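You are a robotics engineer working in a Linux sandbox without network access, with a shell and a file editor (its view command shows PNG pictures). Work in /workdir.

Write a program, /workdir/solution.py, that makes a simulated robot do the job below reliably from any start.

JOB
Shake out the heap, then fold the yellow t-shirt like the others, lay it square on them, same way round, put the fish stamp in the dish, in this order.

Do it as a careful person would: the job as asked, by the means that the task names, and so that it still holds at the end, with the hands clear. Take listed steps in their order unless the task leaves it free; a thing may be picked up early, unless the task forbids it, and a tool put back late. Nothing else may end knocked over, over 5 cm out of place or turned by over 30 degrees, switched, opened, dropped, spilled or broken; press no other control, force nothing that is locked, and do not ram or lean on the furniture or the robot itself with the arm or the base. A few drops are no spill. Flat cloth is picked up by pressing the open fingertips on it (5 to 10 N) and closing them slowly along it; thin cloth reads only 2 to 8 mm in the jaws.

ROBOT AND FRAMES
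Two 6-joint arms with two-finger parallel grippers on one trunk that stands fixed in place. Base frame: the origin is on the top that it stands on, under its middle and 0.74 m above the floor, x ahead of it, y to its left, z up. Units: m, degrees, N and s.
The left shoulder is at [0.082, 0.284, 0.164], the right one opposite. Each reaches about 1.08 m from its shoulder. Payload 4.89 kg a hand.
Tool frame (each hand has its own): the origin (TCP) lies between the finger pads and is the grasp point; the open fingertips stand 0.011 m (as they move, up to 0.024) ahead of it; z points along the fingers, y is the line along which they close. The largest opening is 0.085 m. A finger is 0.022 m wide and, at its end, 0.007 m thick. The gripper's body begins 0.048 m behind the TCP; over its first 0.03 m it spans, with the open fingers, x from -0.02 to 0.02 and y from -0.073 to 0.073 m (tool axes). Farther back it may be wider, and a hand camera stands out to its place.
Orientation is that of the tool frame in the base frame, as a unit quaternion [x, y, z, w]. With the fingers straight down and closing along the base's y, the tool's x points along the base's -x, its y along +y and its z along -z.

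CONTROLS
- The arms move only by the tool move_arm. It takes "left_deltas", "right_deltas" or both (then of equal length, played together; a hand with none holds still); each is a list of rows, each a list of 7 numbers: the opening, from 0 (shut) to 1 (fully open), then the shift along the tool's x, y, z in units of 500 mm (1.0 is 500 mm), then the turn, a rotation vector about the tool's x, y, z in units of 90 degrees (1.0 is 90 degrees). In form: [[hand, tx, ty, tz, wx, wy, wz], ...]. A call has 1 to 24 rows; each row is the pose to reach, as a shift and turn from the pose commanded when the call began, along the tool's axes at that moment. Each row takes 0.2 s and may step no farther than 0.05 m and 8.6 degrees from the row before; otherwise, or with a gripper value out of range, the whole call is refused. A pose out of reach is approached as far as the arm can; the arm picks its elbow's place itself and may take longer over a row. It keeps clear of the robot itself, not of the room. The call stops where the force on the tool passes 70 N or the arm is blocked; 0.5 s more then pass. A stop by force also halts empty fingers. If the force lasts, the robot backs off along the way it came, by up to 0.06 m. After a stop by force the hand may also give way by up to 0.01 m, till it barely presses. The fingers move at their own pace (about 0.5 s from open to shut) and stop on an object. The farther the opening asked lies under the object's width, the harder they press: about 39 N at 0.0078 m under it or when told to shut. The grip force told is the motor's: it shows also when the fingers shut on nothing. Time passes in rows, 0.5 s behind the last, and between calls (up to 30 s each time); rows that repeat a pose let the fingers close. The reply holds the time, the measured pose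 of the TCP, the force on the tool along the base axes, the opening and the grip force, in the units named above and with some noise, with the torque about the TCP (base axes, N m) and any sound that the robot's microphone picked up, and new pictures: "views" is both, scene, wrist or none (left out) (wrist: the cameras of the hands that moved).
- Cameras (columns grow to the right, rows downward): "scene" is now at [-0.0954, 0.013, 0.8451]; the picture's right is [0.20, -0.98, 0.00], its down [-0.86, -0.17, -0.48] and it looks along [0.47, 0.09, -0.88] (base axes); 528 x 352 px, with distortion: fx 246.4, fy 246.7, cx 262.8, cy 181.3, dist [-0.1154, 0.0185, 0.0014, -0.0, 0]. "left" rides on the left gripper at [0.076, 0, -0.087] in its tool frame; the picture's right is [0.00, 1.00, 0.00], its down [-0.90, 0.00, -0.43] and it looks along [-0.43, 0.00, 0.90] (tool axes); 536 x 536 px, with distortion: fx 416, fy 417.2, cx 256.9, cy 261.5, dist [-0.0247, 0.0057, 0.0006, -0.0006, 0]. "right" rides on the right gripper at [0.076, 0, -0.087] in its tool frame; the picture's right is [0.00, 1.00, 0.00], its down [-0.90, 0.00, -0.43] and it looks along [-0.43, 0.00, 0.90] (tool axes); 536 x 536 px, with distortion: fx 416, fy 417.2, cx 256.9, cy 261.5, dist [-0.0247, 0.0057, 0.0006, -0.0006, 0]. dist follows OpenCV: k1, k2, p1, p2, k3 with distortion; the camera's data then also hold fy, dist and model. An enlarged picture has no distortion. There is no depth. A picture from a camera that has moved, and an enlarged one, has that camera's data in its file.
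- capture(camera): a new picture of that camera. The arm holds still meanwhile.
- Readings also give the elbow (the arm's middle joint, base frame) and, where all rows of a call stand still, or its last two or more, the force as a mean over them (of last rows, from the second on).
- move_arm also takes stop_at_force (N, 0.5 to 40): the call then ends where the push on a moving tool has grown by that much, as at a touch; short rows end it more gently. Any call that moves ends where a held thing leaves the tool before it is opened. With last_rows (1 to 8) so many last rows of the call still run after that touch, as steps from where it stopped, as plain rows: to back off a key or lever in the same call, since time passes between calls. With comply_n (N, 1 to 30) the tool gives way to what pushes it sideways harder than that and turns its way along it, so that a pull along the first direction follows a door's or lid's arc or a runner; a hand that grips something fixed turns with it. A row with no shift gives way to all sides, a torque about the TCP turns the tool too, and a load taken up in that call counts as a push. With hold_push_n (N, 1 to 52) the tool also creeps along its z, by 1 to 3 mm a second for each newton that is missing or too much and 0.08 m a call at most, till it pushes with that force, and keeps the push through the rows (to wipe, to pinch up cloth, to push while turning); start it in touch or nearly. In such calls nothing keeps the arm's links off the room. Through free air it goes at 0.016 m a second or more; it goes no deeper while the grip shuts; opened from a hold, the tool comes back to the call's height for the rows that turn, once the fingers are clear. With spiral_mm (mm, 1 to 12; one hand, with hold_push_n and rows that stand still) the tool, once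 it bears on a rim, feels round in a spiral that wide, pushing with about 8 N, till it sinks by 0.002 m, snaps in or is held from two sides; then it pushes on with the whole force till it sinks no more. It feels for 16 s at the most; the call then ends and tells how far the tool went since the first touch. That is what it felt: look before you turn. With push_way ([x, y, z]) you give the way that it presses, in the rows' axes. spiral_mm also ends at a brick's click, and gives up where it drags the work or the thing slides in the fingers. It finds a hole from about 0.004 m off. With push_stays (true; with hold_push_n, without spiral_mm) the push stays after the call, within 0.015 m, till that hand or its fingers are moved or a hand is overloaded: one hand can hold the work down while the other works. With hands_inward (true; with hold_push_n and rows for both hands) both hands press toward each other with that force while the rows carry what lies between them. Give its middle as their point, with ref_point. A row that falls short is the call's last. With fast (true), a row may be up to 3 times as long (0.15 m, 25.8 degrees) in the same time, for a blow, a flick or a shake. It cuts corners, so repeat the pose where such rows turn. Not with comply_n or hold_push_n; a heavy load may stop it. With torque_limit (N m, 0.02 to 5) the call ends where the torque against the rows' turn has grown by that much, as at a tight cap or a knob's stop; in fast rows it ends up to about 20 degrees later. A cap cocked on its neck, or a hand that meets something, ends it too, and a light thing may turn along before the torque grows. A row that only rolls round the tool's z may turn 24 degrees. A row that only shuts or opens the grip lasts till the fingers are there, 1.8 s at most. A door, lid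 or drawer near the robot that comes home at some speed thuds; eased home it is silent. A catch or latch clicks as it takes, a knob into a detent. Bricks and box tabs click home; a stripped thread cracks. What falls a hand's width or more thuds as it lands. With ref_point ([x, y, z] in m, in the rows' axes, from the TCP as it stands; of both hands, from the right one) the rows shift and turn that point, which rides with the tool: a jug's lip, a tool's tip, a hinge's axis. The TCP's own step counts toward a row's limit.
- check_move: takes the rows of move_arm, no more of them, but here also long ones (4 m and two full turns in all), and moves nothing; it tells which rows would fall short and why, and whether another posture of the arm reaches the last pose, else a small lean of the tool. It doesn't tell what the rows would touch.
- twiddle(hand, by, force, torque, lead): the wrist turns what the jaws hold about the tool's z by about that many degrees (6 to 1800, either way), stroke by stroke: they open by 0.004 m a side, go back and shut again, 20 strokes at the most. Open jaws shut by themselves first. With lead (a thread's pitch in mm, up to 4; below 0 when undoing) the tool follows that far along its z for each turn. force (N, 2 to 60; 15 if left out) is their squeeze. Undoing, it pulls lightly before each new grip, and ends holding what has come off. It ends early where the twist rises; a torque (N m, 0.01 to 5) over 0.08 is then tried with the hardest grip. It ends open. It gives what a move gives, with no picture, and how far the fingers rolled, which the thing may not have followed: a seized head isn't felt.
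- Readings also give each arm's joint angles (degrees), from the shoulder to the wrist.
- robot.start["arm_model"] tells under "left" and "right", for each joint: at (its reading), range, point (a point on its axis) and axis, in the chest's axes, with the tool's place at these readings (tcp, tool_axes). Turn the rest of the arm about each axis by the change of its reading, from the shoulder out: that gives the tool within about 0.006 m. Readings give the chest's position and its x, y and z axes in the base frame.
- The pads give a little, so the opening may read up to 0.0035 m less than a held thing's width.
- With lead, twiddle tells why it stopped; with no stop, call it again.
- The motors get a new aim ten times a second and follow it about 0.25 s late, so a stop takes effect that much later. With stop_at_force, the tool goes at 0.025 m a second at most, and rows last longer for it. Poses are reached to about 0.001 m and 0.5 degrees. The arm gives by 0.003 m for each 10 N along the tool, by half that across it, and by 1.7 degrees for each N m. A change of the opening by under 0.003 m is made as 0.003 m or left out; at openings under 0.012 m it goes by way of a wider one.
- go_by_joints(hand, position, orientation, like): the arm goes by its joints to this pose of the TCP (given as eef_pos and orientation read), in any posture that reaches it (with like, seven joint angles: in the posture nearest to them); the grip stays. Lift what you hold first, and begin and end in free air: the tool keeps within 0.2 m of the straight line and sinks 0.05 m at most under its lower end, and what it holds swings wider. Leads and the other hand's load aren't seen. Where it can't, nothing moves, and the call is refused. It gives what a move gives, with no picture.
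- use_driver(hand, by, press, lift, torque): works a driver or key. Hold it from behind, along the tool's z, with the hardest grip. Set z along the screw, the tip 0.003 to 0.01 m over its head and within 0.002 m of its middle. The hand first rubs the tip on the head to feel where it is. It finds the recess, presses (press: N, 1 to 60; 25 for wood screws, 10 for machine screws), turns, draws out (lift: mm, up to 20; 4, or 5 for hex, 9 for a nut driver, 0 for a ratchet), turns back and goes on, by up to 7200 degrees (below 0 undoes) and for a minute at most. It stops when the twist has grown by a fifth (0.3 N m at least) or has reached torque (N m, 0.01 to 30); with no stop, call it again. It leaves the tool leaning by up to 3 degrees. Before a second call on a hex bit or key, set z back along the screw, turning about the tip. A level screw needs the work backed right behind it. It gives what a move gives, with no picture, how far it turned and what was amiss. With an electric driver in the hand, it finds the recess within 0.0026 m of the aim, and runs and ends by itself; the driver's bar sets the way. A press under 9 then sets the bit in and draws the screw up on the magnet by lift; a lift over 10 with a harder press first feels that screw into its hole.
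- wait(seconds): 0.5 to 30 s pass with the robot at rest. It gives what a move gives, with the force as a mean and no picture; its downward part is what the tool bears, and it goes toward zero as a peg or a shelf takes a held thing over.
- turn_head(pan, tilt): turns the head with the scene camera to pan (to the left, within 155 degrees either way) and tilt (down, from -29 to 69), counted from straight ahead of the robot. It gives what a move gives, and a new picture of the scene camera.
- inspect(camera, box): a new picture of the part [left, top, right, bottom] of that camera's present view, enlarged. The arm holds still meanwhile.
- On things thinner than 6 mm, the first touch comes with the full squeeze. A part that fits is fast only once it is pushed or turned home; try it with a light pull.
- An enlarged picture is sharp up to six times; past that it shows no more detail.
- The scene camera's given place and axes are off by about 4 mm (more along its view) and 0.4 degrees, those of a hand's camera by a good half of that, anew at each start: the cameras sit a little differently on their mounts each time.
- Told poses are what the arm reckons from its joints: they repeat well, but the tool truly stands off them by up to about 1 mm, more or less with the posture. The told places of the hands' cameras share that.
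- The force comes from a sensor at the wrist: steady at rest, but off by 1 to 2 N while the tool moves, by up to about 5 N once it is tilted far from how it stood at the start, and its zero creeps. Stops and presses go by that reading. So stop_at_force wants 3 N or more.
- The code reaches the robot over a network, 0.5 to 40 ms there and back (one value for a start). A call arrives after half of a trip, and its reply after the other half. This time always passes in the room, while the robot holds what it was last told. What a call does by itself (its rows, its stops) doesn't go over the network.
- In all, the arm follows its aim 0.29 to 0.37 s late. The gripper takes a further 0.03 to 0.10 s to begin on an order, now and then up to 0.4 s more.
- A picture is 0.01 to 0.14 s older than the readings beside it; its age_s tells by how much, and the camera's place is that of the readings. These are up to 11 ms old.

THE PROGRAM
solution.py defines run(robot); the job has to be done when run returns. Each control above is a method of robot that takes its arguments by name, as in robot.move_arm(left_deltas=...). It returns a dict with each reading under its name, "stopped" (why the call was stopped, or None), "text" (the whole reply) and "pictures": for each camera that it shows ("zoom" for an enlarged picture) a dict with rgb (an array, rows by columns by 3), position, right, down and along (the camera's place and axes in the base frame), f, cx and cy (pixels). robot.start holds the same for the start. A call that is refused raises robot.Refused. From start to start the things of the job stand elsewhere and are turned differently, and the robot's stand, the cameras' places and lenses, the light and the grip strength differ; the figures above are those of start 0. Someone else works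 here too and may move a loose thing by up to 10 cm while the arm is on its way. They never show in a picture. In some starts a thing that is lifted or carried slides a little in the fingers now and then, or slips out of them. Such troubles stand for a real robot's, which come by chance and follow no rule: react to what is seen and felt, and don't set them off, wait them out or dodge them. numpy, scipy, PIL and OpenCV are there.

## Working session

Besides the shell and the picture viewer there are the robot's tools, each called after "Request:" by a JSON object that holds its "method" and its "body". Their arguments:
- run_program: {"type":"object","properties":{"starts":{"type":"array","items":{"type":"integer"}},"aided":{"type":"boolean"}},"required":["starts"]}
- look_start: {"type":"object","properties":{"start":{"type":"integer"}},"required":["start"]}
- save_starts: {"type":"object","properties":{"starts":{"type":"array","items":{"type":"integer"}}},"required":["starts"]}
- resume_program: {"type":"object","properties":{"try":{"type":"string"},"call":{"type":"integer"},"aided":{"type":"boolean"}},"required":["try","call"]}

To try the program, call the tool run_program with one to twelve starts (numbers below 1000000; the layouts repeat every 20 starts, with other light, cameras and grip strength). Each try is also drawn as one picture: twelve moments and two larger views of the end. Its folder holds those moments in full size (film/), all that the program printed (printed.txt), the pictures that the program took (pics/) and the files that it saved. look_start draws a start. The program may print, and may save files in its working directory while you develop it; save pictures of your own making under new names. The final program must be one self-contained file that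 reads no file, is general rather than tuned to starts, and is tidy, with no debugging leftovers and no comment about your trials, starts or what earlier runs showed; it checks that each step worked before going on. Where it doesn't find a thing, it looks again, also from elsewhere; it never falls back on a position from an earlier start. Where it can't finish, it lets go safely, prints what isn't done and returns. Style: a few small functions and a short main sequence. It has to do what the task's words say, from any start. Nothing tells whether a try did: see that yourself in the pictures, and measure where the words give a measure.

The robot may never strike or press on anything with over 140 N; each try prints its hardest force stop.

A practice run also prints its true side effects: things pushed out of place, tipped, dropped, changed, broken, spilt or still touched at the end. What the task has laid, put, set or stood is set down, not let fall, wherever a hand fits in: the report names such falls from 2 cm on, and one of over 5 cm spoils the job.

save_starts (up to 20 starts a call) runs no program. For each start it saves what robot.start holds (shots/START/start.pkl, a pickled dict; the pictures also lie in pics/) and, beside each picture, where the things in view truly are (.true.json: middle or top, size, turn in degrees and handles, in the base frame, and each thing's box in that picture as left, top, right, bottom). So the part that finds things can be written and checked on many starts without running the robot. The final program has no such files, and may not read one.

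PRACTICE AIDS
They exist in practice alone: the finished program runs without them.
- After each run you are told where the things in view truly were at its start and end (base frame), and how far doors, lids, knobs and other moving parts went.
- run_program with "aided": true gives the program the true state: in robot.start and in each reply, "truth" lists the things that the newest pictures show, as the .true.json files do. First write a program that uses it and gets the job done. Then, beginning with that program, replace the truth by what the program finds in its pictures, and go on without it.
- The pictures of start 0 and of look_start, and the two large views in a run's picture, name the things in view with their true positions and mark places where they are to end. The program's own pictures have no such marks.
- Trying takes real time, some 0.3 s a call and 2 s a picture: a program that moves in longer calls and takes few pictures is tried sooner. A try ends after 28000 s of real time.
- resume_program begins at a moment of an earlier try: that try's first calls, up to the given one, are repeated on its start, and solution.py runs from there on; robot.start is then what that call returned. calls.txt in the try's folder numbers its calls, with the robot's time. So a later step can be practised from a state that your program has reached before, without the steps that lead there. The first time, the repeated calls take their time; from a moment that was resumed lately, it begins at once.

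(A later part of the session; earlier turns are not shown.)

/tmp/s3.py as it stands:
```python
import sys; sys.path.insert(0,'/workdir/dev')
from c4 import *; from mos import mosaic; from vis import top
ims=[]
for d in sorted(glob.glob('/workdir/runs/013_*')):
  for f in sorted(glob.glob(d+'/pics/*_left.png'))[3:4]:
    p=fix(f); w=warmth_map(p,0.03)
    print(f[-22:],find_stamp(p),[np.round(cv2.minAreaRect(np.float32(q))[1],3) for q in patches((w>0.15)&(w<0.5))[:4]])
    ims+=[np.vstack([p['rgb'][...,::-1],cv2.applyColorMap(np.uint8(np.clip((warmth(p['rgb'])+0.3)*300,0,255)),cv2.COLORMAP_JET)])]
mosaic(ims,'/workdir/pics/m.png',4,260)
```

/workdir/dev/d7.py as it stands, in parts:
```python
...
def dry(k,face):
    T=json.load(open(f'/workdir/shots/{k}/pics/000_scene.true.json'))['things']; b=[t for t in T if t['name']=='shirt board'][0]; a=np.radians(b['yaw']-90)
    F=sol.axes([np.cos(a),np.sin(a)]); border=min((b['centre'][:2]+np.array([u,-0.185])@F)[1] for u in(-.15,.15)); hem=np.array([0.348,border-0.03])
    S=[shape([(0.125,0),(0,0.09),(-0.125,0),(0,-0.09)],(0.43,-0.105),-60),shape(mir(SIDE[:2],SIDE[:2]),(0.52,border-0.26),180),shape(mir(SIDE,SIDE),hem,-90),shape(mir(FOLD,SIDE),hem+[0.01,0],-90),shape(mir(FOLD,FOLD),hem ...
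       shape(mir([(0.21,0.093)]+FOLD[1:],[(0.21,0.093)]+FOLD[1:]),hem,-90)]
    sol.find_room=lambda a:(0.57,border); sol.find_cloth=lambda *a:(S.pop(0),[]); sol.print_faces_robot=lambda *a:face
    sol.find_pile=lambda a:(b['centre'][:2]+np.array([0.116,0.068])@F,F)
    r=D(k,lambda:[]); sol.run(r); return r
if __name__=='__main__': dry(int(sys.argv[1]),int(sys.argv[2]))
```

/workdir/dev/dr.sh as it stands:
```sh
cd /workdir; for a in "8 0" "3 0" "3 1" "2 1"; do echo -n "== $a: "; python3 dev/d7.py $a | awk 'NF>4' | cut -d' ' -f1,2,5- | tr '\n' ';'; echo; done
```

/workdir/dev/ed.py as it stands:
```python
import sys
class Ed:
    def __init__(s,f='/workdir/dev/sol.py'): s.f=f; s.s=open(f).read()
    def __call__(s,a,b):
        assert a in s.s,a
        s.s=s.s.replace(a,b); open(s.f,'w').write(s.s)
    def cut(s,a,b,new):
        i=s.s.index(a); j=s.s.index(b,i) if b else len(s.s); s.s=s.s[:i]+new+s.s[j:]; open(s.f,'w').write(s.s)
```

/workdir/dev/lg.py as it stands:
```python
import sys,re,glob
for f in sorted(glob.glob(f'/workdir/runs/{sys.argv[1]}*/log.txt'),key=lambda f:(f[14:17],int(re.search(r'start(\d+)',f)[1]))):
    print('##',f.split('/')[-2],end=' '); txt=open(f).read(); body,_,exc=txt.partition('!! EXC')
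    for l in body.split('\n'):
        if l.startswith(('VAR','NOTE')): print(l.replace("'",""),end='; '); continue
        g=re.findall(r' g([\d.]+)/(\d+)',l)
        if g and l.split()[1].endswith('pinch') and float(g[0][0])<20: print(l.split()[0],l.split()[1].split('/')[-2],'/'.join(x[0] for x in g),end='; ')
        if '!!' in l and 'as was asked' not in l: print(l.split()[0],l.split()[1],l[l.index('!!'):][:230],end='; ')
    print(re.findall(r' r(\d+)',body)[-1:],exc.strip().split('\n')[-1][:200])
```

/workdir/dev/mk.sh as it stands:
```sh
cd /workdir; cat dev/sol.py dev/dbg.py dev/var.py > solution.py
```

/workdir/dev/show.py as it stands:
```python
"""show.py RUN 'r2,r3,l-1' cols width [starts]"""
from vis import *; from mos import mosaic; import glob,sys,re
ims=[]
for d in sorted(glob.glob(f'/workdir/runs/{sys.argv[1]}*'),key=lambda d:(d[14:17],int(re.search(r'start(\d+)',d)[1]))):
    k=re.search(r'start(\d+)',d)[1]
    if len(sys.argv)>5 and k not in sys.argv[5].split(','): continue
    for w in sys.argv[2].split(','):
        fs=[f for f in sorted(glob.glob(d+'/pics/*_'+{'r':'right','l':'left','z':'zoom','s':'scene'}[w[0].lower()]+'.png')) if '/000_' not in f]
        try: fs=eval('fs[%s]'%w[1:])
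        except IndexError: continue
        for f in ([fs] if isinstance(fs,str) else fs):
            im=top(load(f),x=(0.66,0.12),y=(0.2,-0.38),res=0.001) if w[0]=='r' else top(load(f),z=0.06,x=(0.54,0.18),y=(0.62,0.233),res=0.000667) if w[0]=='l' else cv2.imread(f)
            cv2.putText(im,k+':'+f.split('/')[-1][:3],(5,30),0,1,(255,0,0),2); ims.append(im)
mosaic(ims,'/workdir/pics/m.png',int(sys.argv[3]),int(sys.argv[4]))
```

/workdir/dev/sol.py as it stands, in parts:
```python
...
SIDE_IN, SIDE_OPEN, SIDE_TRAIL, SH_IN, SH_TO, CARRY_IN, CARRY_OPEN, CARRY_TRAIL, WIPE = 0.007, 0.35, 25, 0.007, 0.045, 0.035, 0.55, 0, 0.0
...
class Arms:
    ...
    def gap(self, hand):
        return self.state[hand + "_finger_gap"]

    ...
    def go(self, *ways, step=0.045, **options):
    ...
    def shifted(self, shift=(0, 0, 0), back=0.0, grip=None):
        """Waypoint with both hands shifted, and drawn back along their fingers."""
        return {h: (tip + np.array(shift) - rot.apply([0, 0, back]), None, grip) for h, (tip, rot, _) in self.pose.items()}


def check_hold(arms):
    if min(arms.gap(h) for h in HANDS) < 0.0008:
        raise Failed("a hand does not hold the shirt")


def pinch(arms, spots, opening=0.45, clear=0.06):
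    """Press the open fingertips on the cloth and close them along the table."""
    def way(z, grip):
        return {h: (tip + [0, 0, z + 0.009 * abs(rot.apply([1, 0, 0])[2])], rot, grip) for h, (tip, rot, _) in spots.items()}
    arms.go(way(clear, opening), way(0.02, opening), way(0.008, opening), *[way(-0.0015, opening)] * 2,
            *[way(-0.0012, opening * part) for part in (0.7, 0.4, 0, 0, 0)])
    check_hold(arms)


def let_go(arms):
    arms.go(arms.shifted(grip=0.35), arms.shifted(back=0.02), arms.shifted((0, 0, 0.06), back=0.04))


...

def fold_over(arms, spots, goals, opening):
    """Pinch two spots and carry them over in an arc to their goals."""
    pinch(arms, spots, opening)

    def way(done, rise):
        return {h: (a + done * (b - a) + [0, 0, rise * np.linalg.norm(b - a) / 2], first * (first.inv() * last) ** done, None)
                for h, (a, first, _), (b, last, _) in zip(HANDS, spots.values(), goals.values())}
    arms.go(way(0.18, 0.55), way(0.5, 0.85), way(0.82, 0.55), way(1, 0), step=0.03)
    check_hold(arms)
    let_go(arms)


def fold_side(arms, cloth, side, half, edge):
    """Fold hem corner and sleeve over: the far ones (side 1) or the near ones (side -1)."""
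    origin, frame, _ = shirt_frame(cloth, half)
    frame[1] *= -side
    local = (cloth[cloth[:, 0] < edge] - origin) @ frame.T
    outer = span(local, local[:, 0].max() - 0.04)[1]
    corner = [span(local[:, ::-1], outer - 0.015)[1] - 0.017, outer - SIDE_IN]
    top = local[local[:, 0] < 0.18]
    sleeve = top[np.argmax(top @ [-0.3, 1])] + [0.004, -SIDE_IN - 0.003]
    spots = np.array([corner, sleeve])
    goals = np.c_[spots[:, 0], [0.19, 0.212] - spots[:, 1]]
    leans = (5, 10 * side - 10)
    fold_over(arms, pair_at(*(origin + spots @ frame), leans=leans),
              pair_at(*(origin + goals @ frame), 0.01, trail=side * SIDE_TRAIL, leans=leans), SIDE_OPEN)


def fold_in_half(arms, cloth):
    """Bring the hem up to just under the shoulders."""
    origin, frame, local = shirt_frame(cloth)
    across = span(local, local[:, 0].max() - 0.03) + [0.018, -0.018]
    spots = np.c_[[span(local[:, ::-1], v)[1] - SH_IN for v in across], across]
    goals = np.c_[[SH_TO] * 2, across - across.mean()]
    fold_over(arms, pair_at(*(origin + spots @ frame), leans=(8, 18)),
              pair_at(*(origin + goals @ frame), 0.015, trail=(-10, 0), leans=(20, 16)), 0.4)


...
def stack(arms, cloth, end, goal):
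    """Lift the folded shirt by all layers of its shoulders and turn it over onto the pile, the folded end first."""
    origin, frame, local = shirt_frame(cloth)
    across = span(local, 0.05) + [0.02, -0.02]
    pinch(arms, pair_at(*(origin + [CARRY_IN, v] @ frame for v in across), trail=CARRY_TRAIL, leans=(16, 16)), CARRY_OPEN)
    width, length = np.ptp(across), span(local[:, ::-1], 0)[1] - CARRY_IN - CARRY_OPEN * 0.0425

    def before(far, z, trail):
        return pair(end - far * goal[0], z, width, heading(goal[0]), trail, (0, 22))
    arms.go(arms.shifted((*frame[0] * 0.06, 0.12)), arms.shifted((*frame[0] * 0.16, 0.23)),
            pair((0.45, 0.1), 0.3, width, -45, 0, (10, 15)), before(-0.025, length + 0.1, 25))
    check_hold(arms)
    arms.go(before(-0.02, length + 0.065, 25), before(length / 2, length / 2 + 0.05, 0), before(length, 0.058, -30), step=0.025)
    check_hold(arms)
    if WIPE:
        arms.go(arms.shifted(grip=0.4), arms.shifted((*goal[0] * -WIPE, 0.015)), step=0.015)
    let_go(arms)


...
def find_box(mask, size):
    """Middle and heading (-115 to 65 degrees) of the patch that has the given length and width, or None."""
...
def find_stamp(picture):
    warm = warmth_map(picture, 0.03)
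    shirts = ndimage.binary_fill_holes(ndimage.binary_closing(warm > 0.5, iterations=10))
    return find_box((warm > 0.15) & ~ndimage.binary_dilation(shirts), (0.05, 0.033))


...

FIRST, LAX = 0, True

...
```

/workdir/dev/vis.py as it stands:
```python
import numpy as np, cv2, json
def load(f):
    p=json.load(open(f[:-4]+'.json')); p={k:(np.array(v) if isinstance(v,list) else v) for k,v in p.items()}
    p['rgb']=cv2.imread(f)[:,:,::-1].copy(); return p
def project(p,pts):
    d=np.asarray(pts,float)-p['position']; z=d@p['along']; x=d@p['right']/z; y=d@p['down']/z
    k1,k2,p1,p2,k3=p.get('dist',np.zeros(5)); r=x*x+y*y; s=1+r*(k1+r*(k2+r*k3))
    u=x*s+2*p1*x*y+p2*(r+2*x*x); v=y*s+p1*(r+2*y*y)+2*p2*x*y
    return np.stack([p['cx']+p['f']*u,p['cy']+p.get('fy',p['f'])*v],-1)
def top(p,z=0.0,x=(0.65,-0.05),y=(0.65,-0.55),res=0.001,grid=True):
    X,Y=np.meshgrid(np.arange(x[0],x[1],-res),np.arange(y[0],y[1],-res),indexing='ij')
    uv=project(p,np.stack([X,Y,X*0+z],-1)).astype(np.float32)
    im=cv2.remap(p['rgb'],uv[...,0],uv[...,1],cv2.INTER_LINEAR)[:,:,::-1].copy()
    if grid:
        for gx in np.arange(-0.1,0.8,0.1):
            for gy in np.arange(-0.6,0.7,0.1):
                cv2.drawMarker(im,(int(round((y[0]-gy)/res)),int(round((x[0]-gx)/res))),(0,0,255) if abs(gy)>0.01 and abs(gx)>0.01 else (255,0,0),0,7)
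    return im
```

```bash
cd /workdir/dev && python3 - <<'E'
from ed import *; rep=Ed()
rep.cut('def pinch(','def let_go','''def pinch(arms, spots, opening=0.45, clear=0.06, least=0.0008):
    """Press the open fingertips on the cloth and close them slowly along it; a hand that gets too little tries again."""
    def way(z, grip):
        return {h: (tip + [0, 0, z + 0.009 * abs(rot.apply([1, 0, 0])[2])], rot, grip) for h, (tip, rot, _) in spots.items()}
    for _ in range(3):
        arms.go(way(clear, opening), way(0.02, opening), way(0.008, opening),
                *[way(-0.001 - ARC * (opening * part) ** 2.5, opening * part) for part in (1, 1, 0.8, 0.6)],
                way(-0.001, opening * 0.4), way(-0.001, 0))
        spots = {h: spot for h, spot in spots.items() if arms.gap(h) < least}
        if not spots:
            return
        arms.go(way(0.003, 0.3))
        opening, clear = min(opening + 0.12, 1), 0.04
    check_hold(arms)


''')
rep('''def let_go(arms):
    arms.go(arms.shifted(grip=0.35), arms.shifted(back=0.02), arms.shifted((0, 0, 0.06), back=0.04))''','''def let_go(arms, wipe=(0, 0)):
    """Open the hands, wipe the pinched edge flat if asked, and rise."""
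    arms.go(arms.shifted(grip=0.35), *[arms.shifted((*np.multiply(wipe, part), 0.003)) for part in (0.5, 1) if any(wipe)],
            arms.shifted((*wipe, 0.005), back=0.02), arms.shifted((*wipe, 0.04), back=0.02))''')
rep('def fold_over(arms, spots, goals, opening):','def fold_over(arms, spots, goals, opening, wipe):')
rep('''step=0.03)
    check_hold(arms)
    let_go(arms)''','''step=0.03)
    check_hold(arms)
    let_go(arms, wipe)''')
rep("0.01, trail=side * SIDE_TRAIL, leans=leans), SIDE_OPEN)","0.006 + SIDE_TRAIL / 4000, trail=side * SIDE_TRAIL, leans=leans), SIDE_OPEN, -SIDE_WIPE * frame[1])")
rep("0.015, trail=(-10, 0), leans=(20, 16)), 0.4)","0.017, trail=-5, leans=(25, -10)), 0.4, -0.03 * frame[0])")
rep("leans=(16, 16)), CARRY_OPEN)","leans=(25, -10)), CARRY_OPEN, least=0.006)")
rep('''    if WIPE:
        arms.go(arms.shifted(grip=0.4), arms.shifted((*goal[0] * -WIPE, 0.015)), step=0.015)
    let_go(arms)''','''    let_go(arms, -WIPE * goal[0])''')
rep("before(length, 0.058, -30)","before(length, 0.074, -30)")
rep("length / 2 + 0.05, 0)","length / 2 + 0.06, 0)")
rep("FIRST, LAX = 0, True","FIRST, LAX, ARC, SIDE_WIPE = 0, True, 0.012, 0.02")
# stamp
rep('''    return find_box((warm > 0.15) & ~ndimage.binary_dilation(shirts), (0.05, 0.033))''','''    found = (find_box(ndimage.binary_closing(warm > level, iterations=2) & ~ndimage.binary_dilation(shirts, iterations=2), (0.05, 0.033))
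             for level in (0.15, 0.1, 0.2, 0.05))
    return next(filter(None, found), None)''')
E
python3 /tmp/s3.py | cut -c1-100; sed -i 's/    r=D(k,lambda:\[\]); sol.run/    sol.Arms.gap=lambda s,h:0.03; r=D(k,lambda:[]); sol.run/' d7.py; sh dr.sh; cat > var.py <<'E'
def vary(v):
    P={}
    P["CARRY_IN"],P["CARRY_OPEN"],P["SH_TO"]=[(0.04,0.8,0.06),(0.045,0.9,0.07),(0.05,0.75,0.06)][v%3]
    P["CARRY_TRAIL"]=[0,-4][v%2]
    P["WIPE"]=[0.02,0.04][v//4%2]
    P["SIDE_WIPE"],P["SIDE_TRAIL"]=[(0.025,25),(0.0,45),(0.02,45),(0.03,10)][(v+v//4)%4]
    return P
E
sh mk.sh
```

```text
art0/pics/007_left.png (array([0.275, 0.211], dtype=float32), np.float32(-90.0)) [array([0.05, 0.03]
rt14/pics/007_left.png (array([0.282, 0.23 ], dtype=float32), np.float32(-98.13013)) [array([0.05 , 
art3/pics/007_left.png (array([0.213, 0.266], dtype=float32), np.float32(-108.43494)) [array([0.021,
art8/pics/007_left.png (array([0.309, 0.231], dtype=float32), np.float32(-90.0)) [array([0.05, 0.03]
== 8 0: 12 lay_flat j6 0.032@17;14 let_go wall 0.032@2;18 pinch wall 0.034@4;21 pinch j6 0.029@15;22 fold_over j6 0.032@0;
== 3 0: 12 lay_flat j6 0.022@17;18 pinch wall 0.019@3;22 fold_over wall 0.034@10;23 let_go reach 0.011@4;
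== 3 1: 13 lay_flat j6 0.030@11;14 let_go j6 0.030@1;18 pinch wall 0.019@3;22 fold_over wall 0.034@10;23 let_go reach 0.011@4;
== 2 1: 13 lay_flat j6 0.026@11;14 let_go j6 0.025@1;18 pinch wall 0.026@2;21 pinch j6 0.031@15;22 fold_over j6 0.034@0;23 let_go reach 0.028@4;
```

```bash
cd /workdir/dev && sed -i 's/0.017, trail=-5, leans=(25, -10)/0.017, leans=(25, -10)/' sol.py && sh mk.sh
```

```text
(no output)
```

Request:
{"method": "run_program", "body": {"starts": [0,1,2,3,4,5,6,7], "aided": true}}

```text
start 0: the program ran to its end; ended at 162 s after 49 calls; force stops 0; side effects: none; picture: runs/014_start0/film.png
truly, at the start (base frame, m): yellow t-shirt middle [0.433, -0.096, 0.032], its own corners (two of the hem, then the upper outer ends) [[0.354, -0.1, 0.001], [0.426, -0.091, 0.001], [0.482, -0.194, 0.001], [0.378, -0.019, 0.001]], the middle of its top edge [0.517, -0.118, 0.005], 21% lying open; fish stamp middle [0.276, 0.21, 0.023], turned 90.0 degrees; dish top [0.416, 0.21, 0.013], turned 90.0 degrees; folded yellow t-shirt middle [0.371, 0.415, 0.04], turned 91.0 degrees; folded yellow t-shirt middle [0.361, 0.411, 0.019], turned 89.0 degrees; dish middle [0.416, 0.21, 0.017], turned 90.0 degrees; shirt board middle [0.366, 0.345, 0.005], turned 90.0 degrees
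truly, at the end (base frame, m): yellow t-shirt middle [0.386, 0.415, 0.065], its own corners (two of the hem, then the upper outer ends) [[0.274, 0.383, 0.065], [0.282, 0.447, 0.08], [0.395, 0.453, 0.068], [0.398, 0.387, 0.068]], the middle of its top edge [0.349, 0.411, 0.078], 27% lying open; fish stamp middle [0.276, 0.21, 0.023], turned 90.0 degrees; dish top [0.416, 0.21, 0.013], turned 90.0 degrees; folded yellow t-shirt middle [0.371, 0.415, 0.04], turned 91.0 degrees; folded yellow t-shirt middle [0.361, 0.411, 0.019], turned 89.0 degrees; shirt board middle [0.366, 0.345, 0.005], turned 90.0 degrees; dish middle [0.416, 0.21, 0.017], turned 90.0 degrees

start 1: the program ran to its end; ended at 151 s after 49 calls; force stops 0; side effects: none; picture: runs/014_start1/film.png
truly, at the start (base frame, m): yellow t-shirt middle [0.433, -0.096, 0.032], its own corners (two of the hem, then the upper outer ends) [[0.354, -0.1, 0.001], [0.426, -0.091, 0.001], [0.482, -0.194, 0.001], [0.378, -0.019, 0.001]], the middle of its top edge [0.517, -0.118, 0.005], 21% lying open; fish stamp middle [0.272, 0.213, 0.023], turned 94.0 degrees; dish top [0.412, 0.222, 0.013], turned 94.0 degrees; dish middle [0.412, 0.222, 0.017], turned 94.0 degrees; folded yellow t-shirt middle [0.353, 0.423, 0.04], turned 95.0 degrees; shirt board middle [0.353, 0.354, 0.005], turned 94.0 degrees; folded yellow t-shirt middle [0.341, 0.416, 0.019], turned 93.0 degrees
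truly, at the end (base frame, m): yellow t-shirt middle [0.359, 0.43, 0.068], its own corners (two of the hem, then the upper outer ends) [[0.269, 0.391, 0.065], [0.294, 0.423, 0.069], [0.37, 0.451, 0.061], [0.336, 0.437, 0.06]], the middle of its top edge [0.302, 0.42, 0.09], 24% lying open; fish stamp middle [0.272, 0.213, 0.023], turned 94.0 degrees; dish top [0.412, 0.222, 0.013], turned 94.0 degrees; folded yellow t-shirt middle [0.353, 0.423, 0.04], turned 95.0 degrees; folded yellow t-shirt middle [0.341, 0.416, 0.019], turned 93.0 degrees; shirt board middle [0.353, 0.354, 0.005], turned 94.0 degrees; dish middle [0.412, 0.222, 0.017], turned 94.0 degrees

start 2: the program ran to its end; ended at 159 s after 50 calls; force stops 0; side effects: none; picture: runs/014_start2/film.png
truly, at the start (base frame, m): yellow t-shirt middle [0.427, -0.114, 0.032], its own corners (two of the hem, then the upper outer ends) [[0.506, -0.11, 0.001], [0.434, -0.119, 0.001], [0.378, -0.016, 0.001], [0.482, -0.191, 0.001]], the middle of its top edge [0.343, -0.092, 0.005], 20% lying open; fish stamp middle [0.265, 0.221, 0.023], turned 96.0 degrees; dish top [0.404, 0.235, 0.013], turned 96.0 degrees; dish middle [0.404, 0.235, 0.017], turned 96.0 degrees; shirt board middle [0.341, 0.364, 0.005], turned 96.0 degrees
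truly, at the end (base frame, m): yellow t-shirt middle [0.342, 0.438, 0.066], its own corners (two of the hem, then the upper outer ends) [[0.248, 0.397, 0.067], [0.256, 0.448, 0.071], [0.348, 0.448, 0.071], [0.328, 0.438, 0.062]], the middle of its top edge [0.312, 0.44, 0.083], 26% lying open; fish stamp middle [0.265, 0.221, 0.023], turned 96.0 degrees; dish top [0.404, 0.235, 0.013], turned 96.0 degrees; folded yellow t-shirt middle [0.339, 0.434, 0.04], turned 97.0 degrees; folded yellow t-shirt middle [0.327, 0.425, 0.019], turned 94.0 degrees; shirt board middle [0.341, 0.364, 0.005], turned 96.0 degrees; dish middle [0.404, 0.235, 0.017], turned 96.0 degrees

start 3: the program ran to its end; ended at 156 s after 50 calls; force stops 0; side effects: none; picture: runs/014_start3/film.png
truly, at the start (base frame, m): yellow t-shirt middle [0.427, -0.114, 0.032], its own corners (two of the hem, then the upper outer ends) [[0.506, -0.11, 0.001], [0.434, -0.119, 0.001], [0.378, -0.016, 0.001], [0.482, -0.191, 0.001]], the middle of its top edge [0.343, -0.092, 0.005], 20% lying open; fish stamp middle [0.211, 0.265, 0.023], turned 72.0 degrees; dish top [0.344, 0.221, 0.013], turned 72.0 degrees; dish middle [0.344, 0.221, 0.017], turned 72.0 degrees; folded yellow t-shirt middle [0.365, 0.43, 0.04], turned 73.0 degrees; shirt board middle [0.339, 0.365, 0.005], turned 72.0 degrees; folded yellow t-shirt middle [0.356, 0.428, 0.019], turned 70.0 degrees
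truly, at the end (base frame, m): yellow t-shirt middle [0.374, 0.43, 0.065], its own corners (two of the hem, then the upper outer ends) [[0.281, 0.437, 0.07], [0.278, 0.474, 0.065], [0.337, 0.497, 0.063], [0.358, 0.443, 0.065]], the middle of its top edge [0.336, 0.443, 0.082], 27% lying open; fish stamp middle [0.211, 0.265, 0.023], turned 72.0 degrees; dish top [0.344, 0.221, 0.013], turned 72.0 degrees; folded yellow t-shirt middle [0.365, 0.43, 0.04], turned 73.0 degrees; folded yellow t-shirt middle [0.356, 0.428, 0.019], turned 70.0 degrees; shirt board middle [0.339, 0.365, 0.005], turned 72.0 degrees; dish middle [0.344, 0.221, 0.017], turned 72.0 degrees

start 4: the program ran to its end; ended at 154 s after 49 calls; force stops 0; side effects: none; picture: runs/014_start4/film.png
truly, at the start (base frame, m): yellow t-shirt middle [0.433, -0.096, 0.032], its own corners (two of the hem, then the upper outer ends) [[0.354, -0.1, 0.001], [0.426, -0.091, 0.001], [0.482, -0.194, 0.001], [0.378, -0.019, 0.001]], the middle of its top edge [0.517, -0.118, 0.005], 21% lying open; fish stamp middle [0.25, 0.221, 0.023], turned 88.0 degrees; dish top [0.39, 0.215, 0.013], turned 88.0 degrees; folded yellow t-shirt middle [0.353, 0.422, 0.04], turned 89.0 degrees; folded yellow t-shirt middle [0.343, 0.42, 0.019], turned 86.0 degrees; shirt board middle [0.345, 0.352, 0.005], turned 88.0 degrees; dish middle [0.39, 0.215, 0.017], turned 88.0 degrees
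truly, at the end (base frame, m): yellow t-shirt middle [0.353, 0.436, 0.065], its own corners (two of the hem, then the upper outer ends) [[0.255, 0.389, 0.078], [0.229, 0.484, 0.071], [0.368, 0.465, 0.057], [0.331, 0.425, 0.056]], the middle of its top edge [0.295, 0.423, 0.093], 26% lying open; fish stamp middle [0.25, 0.221, 0.023], turned 88.0 degrees; dish top [0.39, 0.215, 0.013], turned 88.0 degrees; folded yellow t-shirt middle [0.353, 0.422, 0.04], turned 89.0 degrees; folded yellow t-shirt middle [0.343, 0.42, 0.019], turned 86.0 degrees; shirt board middle [0.345, 0.352, 0.005], turned 88.0 degrees; dish middle [0.39, 0.215, 0.017], turned 88.0 degrees

start 5: the program ran to its end; ended at 149 s after 48 calls; force stops 0; side effects: none; picture: runs/014_start5/film.png
truly, at the start (base frame, m): yellow t-shirt middle [0.433, -0.096, 0.032], its own corners (two of the hem, then the upper outer ends) [[0.354, -0.1, 0.001], [0.426, -0.091, 0.001], [0.482, -0.194, 0.001], [0.378, -0.019, 0.001]], the middle of its top edge [0.517, -0.118, 0.005], 21% lying open; fish stamp middle [0.272, 0.241, 0.023], turned 86.0 degrees; dish top [0.412, 0.231, 0.013], turned 86.0 degrees; folded yellow t-shirt middle [0.381, 0.438, 0.04], turned 87.0 degrees; folded yellow t-shirt middle [0.371, 0.438, 0.019], turned 85.0 degrees; shirt board middle [0.371, 0.369, 0.005], turned 86.0 degrees; dish middle [0.412, 0.231, 0.017], turned 86.0 degrees
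truly, at the end (base frame, m): yellow t-shirt middle [0.384, 0.44, 0.066], its own corners (two of the hem, then the upper outer ends) [[0.286, 0.422, 0.073], [0.315, 0.467, 0.069], [0.393, 0.468, 0.069], [0.38, 0.404, 0.066]], the middle of its top edge [0.352, 0.452, 0.088], 25% lying open; fish stamp middle [0.272, 0.241, 0.023], turned 86.0 degrees; dish top [0.412, 0.231, 0.013], turned 86.0 degrees; folded yellow t-shirt middle [0.381, 0.438, 0.04], turned 87.0 degrees; folded yellow t-shirt middle [0.371, 0.438, 0.019], turned 85.0 degrees; shirt board middle [0.371, 0.369, 0.005], turned 86.0 degrees; dish middle [0.412, 0.231, 0.017], turned 86.0 degrees

start 6: the program ran to its end; ended at 165 s after 50 calls; force stops 0; side effects: none; picture: runs/014_start6/film.png
truly, at the start (base frame, m): yellow t-shirt middle [0.427, -0.114, 0.032], its own corners (two of the hem, then the upper outer ends) [[0.506, -0.11, 0.001], [0.434, -0.119, 0.001], [0.378, -0.016, 0.001], [0.482, -0.191, 0.001]], the middle of its top edge [0.343, -0.092, 0.005], 20% lying open; fish stamp middle [0.261, 0.236, 0.023], turned 83.0 degrees; dish top [0.4, 0.219, 0.013], turned 83.0 degrees; dish middle [0.4, 0.219, 0.017], turned 83.0 degrees; shirt board middle [0.367, 0.359, 0.005], turned 83.0 degrees; folded yellow t-shirt middle [0.381, 0.427, 0.04], turned 84.0 degrees
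truly, at the end (base frame, m): yellow t-shirt middle [0.382, 0.426, 0.066], its own corners (two of the hem, then the upper outer ends) [[0.292, 0.406, 0.077], [0.297, 0.438, 0.068], [0.387, 0.449, 0.063], [0.375, 0.405, 0.059]], the middle of its top edge [0.335, 0.432, 0.087], 24% lying open; fish stamp middle [0.261, 0.236, 0.023], turned 83.0 degrees; dish top [0.4, 0.219, 0.013], turned 83.0 degrees; folded yellow t-shirt middle [0.38, 0.427, 0.04], turned 84.0 degrees; folded yellow t-shirt middle [0.371, 0.43, 0.019], turned 81.0 degrees; shirt board middle [0.367, 0.359, 0.005], turned 83.0 degrees; dish middle [0.4, 0.219, 0.017], turned 83.0 degrees

start 7: the program ran to its end; ended at 151 s after 50 calls; force stops 0; side effects: none; picture: runs/014_start7/film.png
truly, at the start (base frame, m): yellow t-shirt middle [0.427, -0.114, 0.032], its own corners (two of the hem, then the upper outer ends) [[0.506, -0.11, 0.001], [0.434, -0.119, 0.001], [0.378, -0.016, 0.001], [0.482, -0.191, 0.001]], the middle of its top edge [0.343, -0.092, 0.005], 20% lying open; fish stamp middle [0.266, 0.211, 0.023], turned 95.0 degrees; dish top [0.405, 0.223, 0.013], turned 95.0 degrees; dish middle [0.405, 0.223, 0.017], turned 95.0 degrees; shirt board middle [0.344, 0.354, 0.005], turned 95.0 degrees
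truly, at the end (base frame, m): yellow t-shirt middle [0.351, 0.424, 0.068], its own corners (two of the hem, then the upper outer ends) [[0.271, 0.402, 0.077], [0.253, 0.447, 0.066], [0.304, 0.466, 0.061], [0.345, 0.43, 0.06]], the middle of its top edge [0.31, 0.429, 0.086], 25% lying open; fish stamp middle [0.266, 0.211, 0.023], turned 95.0 degrees; dish top [0.405, 0.223, 0.013], turned 95.0 degrees; folded yellow t-shirt middle [0.343, 0.424, 0.04], turned 96.0 degrees; folded yellow t-shirt middle [0.331, 0.415, 0.019], turned 94.0 degrees; shirt board middle [0.344, 0.354, 0.005], turned 95.0 degrees; dish middle [0.405, 0.223, 0.017], turned 95.0 degrees
```

```bash
cd /workdir; python3 dev/lg.py 014 | cut -c1-600; python3 dev/show.py 014 'r3,r5:7,l2:' 8 250
```

```text
## 014_start0 VAR 0 {CARRY_IN: 0.04, CARRY_OPEN: 0.8, SH_TO: 0.06, CARRY_TRAIL: 0, WIPE: 0.02, SIDE_WIPE: 0.025, SIDE_TRAIL: 25}; 6 spread 5.9/2.9; 15 lay_flat 2.3/2.0; 25 fold_over 2.3/4.3; 30 fold_over 11.2/11.5; 31 fold_over 2.9/4.3; 37 fold_over 2.9/5.2; 44 stack 7.9/7.9; ['1693'] 
## 014_start1 VAR 1 {CARRY_IN: 0.045, CARRY_OPEN: 0.9, SH_TO: 0.07, CARRY_TRAIL: -4, WIPE: 0.02, SIDE_WIPE: 0.0, SIDE_TRAIL: 45}; 6 spread 3.7/3.7; 15 lay_flat 2.3/6.9; 25 fold_over 2.8/3.7; 30 fold_over 9.7/9.2; 31 fold_over 2.8/3.2; 37 fold_over 3.9/4.4; 44 stack 7.6/9.7; ['1606'] 
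## 014_start2 VAR 2 {CARRY_IN: 0.05, CARRY_OPEN: 0.75, SH_TO: 0.06, CARRY_TRAIL: 0, WIPE: 0.02, SIDE_WIPE: 0.02, SIDE_TRAIL: 45}; 5 spread 15.7/15.2; 6 spread 3.5/6.1; 15 lay_flat 1.9/5.1; 26 fold_over 3.5/4.0; 28 fold_side/fold_over/let_go !! None ["right hand out of reach, approached as far as the arm can: row 2 (row 2: the arm would meet the robot's body; short by 0.008 m and 1.0 degrees)"]; 31 fold_over 12.0/12.0; 32 fold_over 3.5/4.0; 38 fold_over 4.8/4.5; 45 stack 8.3/8.8; ['1647'] 
## 014_start3 VAR 3 {CARRY_IN: 0.04, CARRY_OPEN: 0.8, SH_TO: 0.06, CARRY_TRAIL: -4, WIPE: 0.02, SIDE_WIPE: 0.03, SIDE_TRAIL: 10}; 6 spread 3.0/6.3; 15 lay_flat 1.5/1.9; 26 fold_over 3.3/3.0; 31 fold_over 11.8/11.5; 32 fold_over 4.1/3.0; 38 fold_over 5.6/3.0; 45 stack 8.1/8.1; ['1843'] 
## 014_start4 VAR 4 {CARRY_IN: 0.045, CARRY_OPEN: 0.9, SH_TO: 0.07, CARRY_TRAIL: 0, WIPE: 0.04, SIDE_WIPE: 0.0, SIDE_TRAIL: 45}; 6 spread 6.7/2.6; 15 lay_flat 2.6/1.9; 25 fold_over 2.9/2.9; 30 fold_over 11.2/9.9; 31 fold_over 2.6/3.2; 37 fold_over 5.1/5.1; 44 stack 11.5/7.0; ['1661'] 
## 014_start5 VAR 5 {CARRY_IN: 0.05, CARRY_OPEN: 0.75, SH_TO: 0.06, CARRY_TRAIL: -4, WIPE: 0.04, SIDE_WIPE: 0.02, SIDE_TRAIL: 45}; 6 spread 4.3/2.4; 15 lay_flat 2.8/2.0; 25 fold_over 2.8/3.2; 30 fold_over 2.0/2.8; 36 fold_over 4.1/3.2; 43 stack 7.6/7.6; ['1609'] 
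## 014_start6 VAR 6 {CARRY_IN: 0.04, CARRY_OPEN: 0.8, SH_TO: 0.06, CARRY_TRAIL: 0, WIPE: 0.04, SIDE_WIPE: 0.03, SIDE_TRAIL: 10}; 6 spread 3.2/6.0; 15 lay_flat 1.5/2.4; 26 fold_over 3.2/3.6; 31 fold_over 11.2/11.6; 32 fold_over 2.0/3.6; 38 fold_over 4.8/1.5; 45 stack 8.0/8.8; ['1689'] 
## 014_start7 VAR 7 {CARRY_IN: 0.045, CARRY_OPEN: 0.9, SH_TO: 0.07, CARRY_TRAIL: -4, WIPE: 0.04, SIDE_WIPE: 0.025, SIDE_TRAIL: 25}; 6 spread 6.1/6.4; 15 lay_flat 1.9/1.9; 26 fold_over 4.0/2.9; 31 fold_over 11.2/12.5; 32 fold_over 3.2/2.9; 38 fold_over 6.1/3.2; 45 stack 8.3/9.6; ['1573'] 
```

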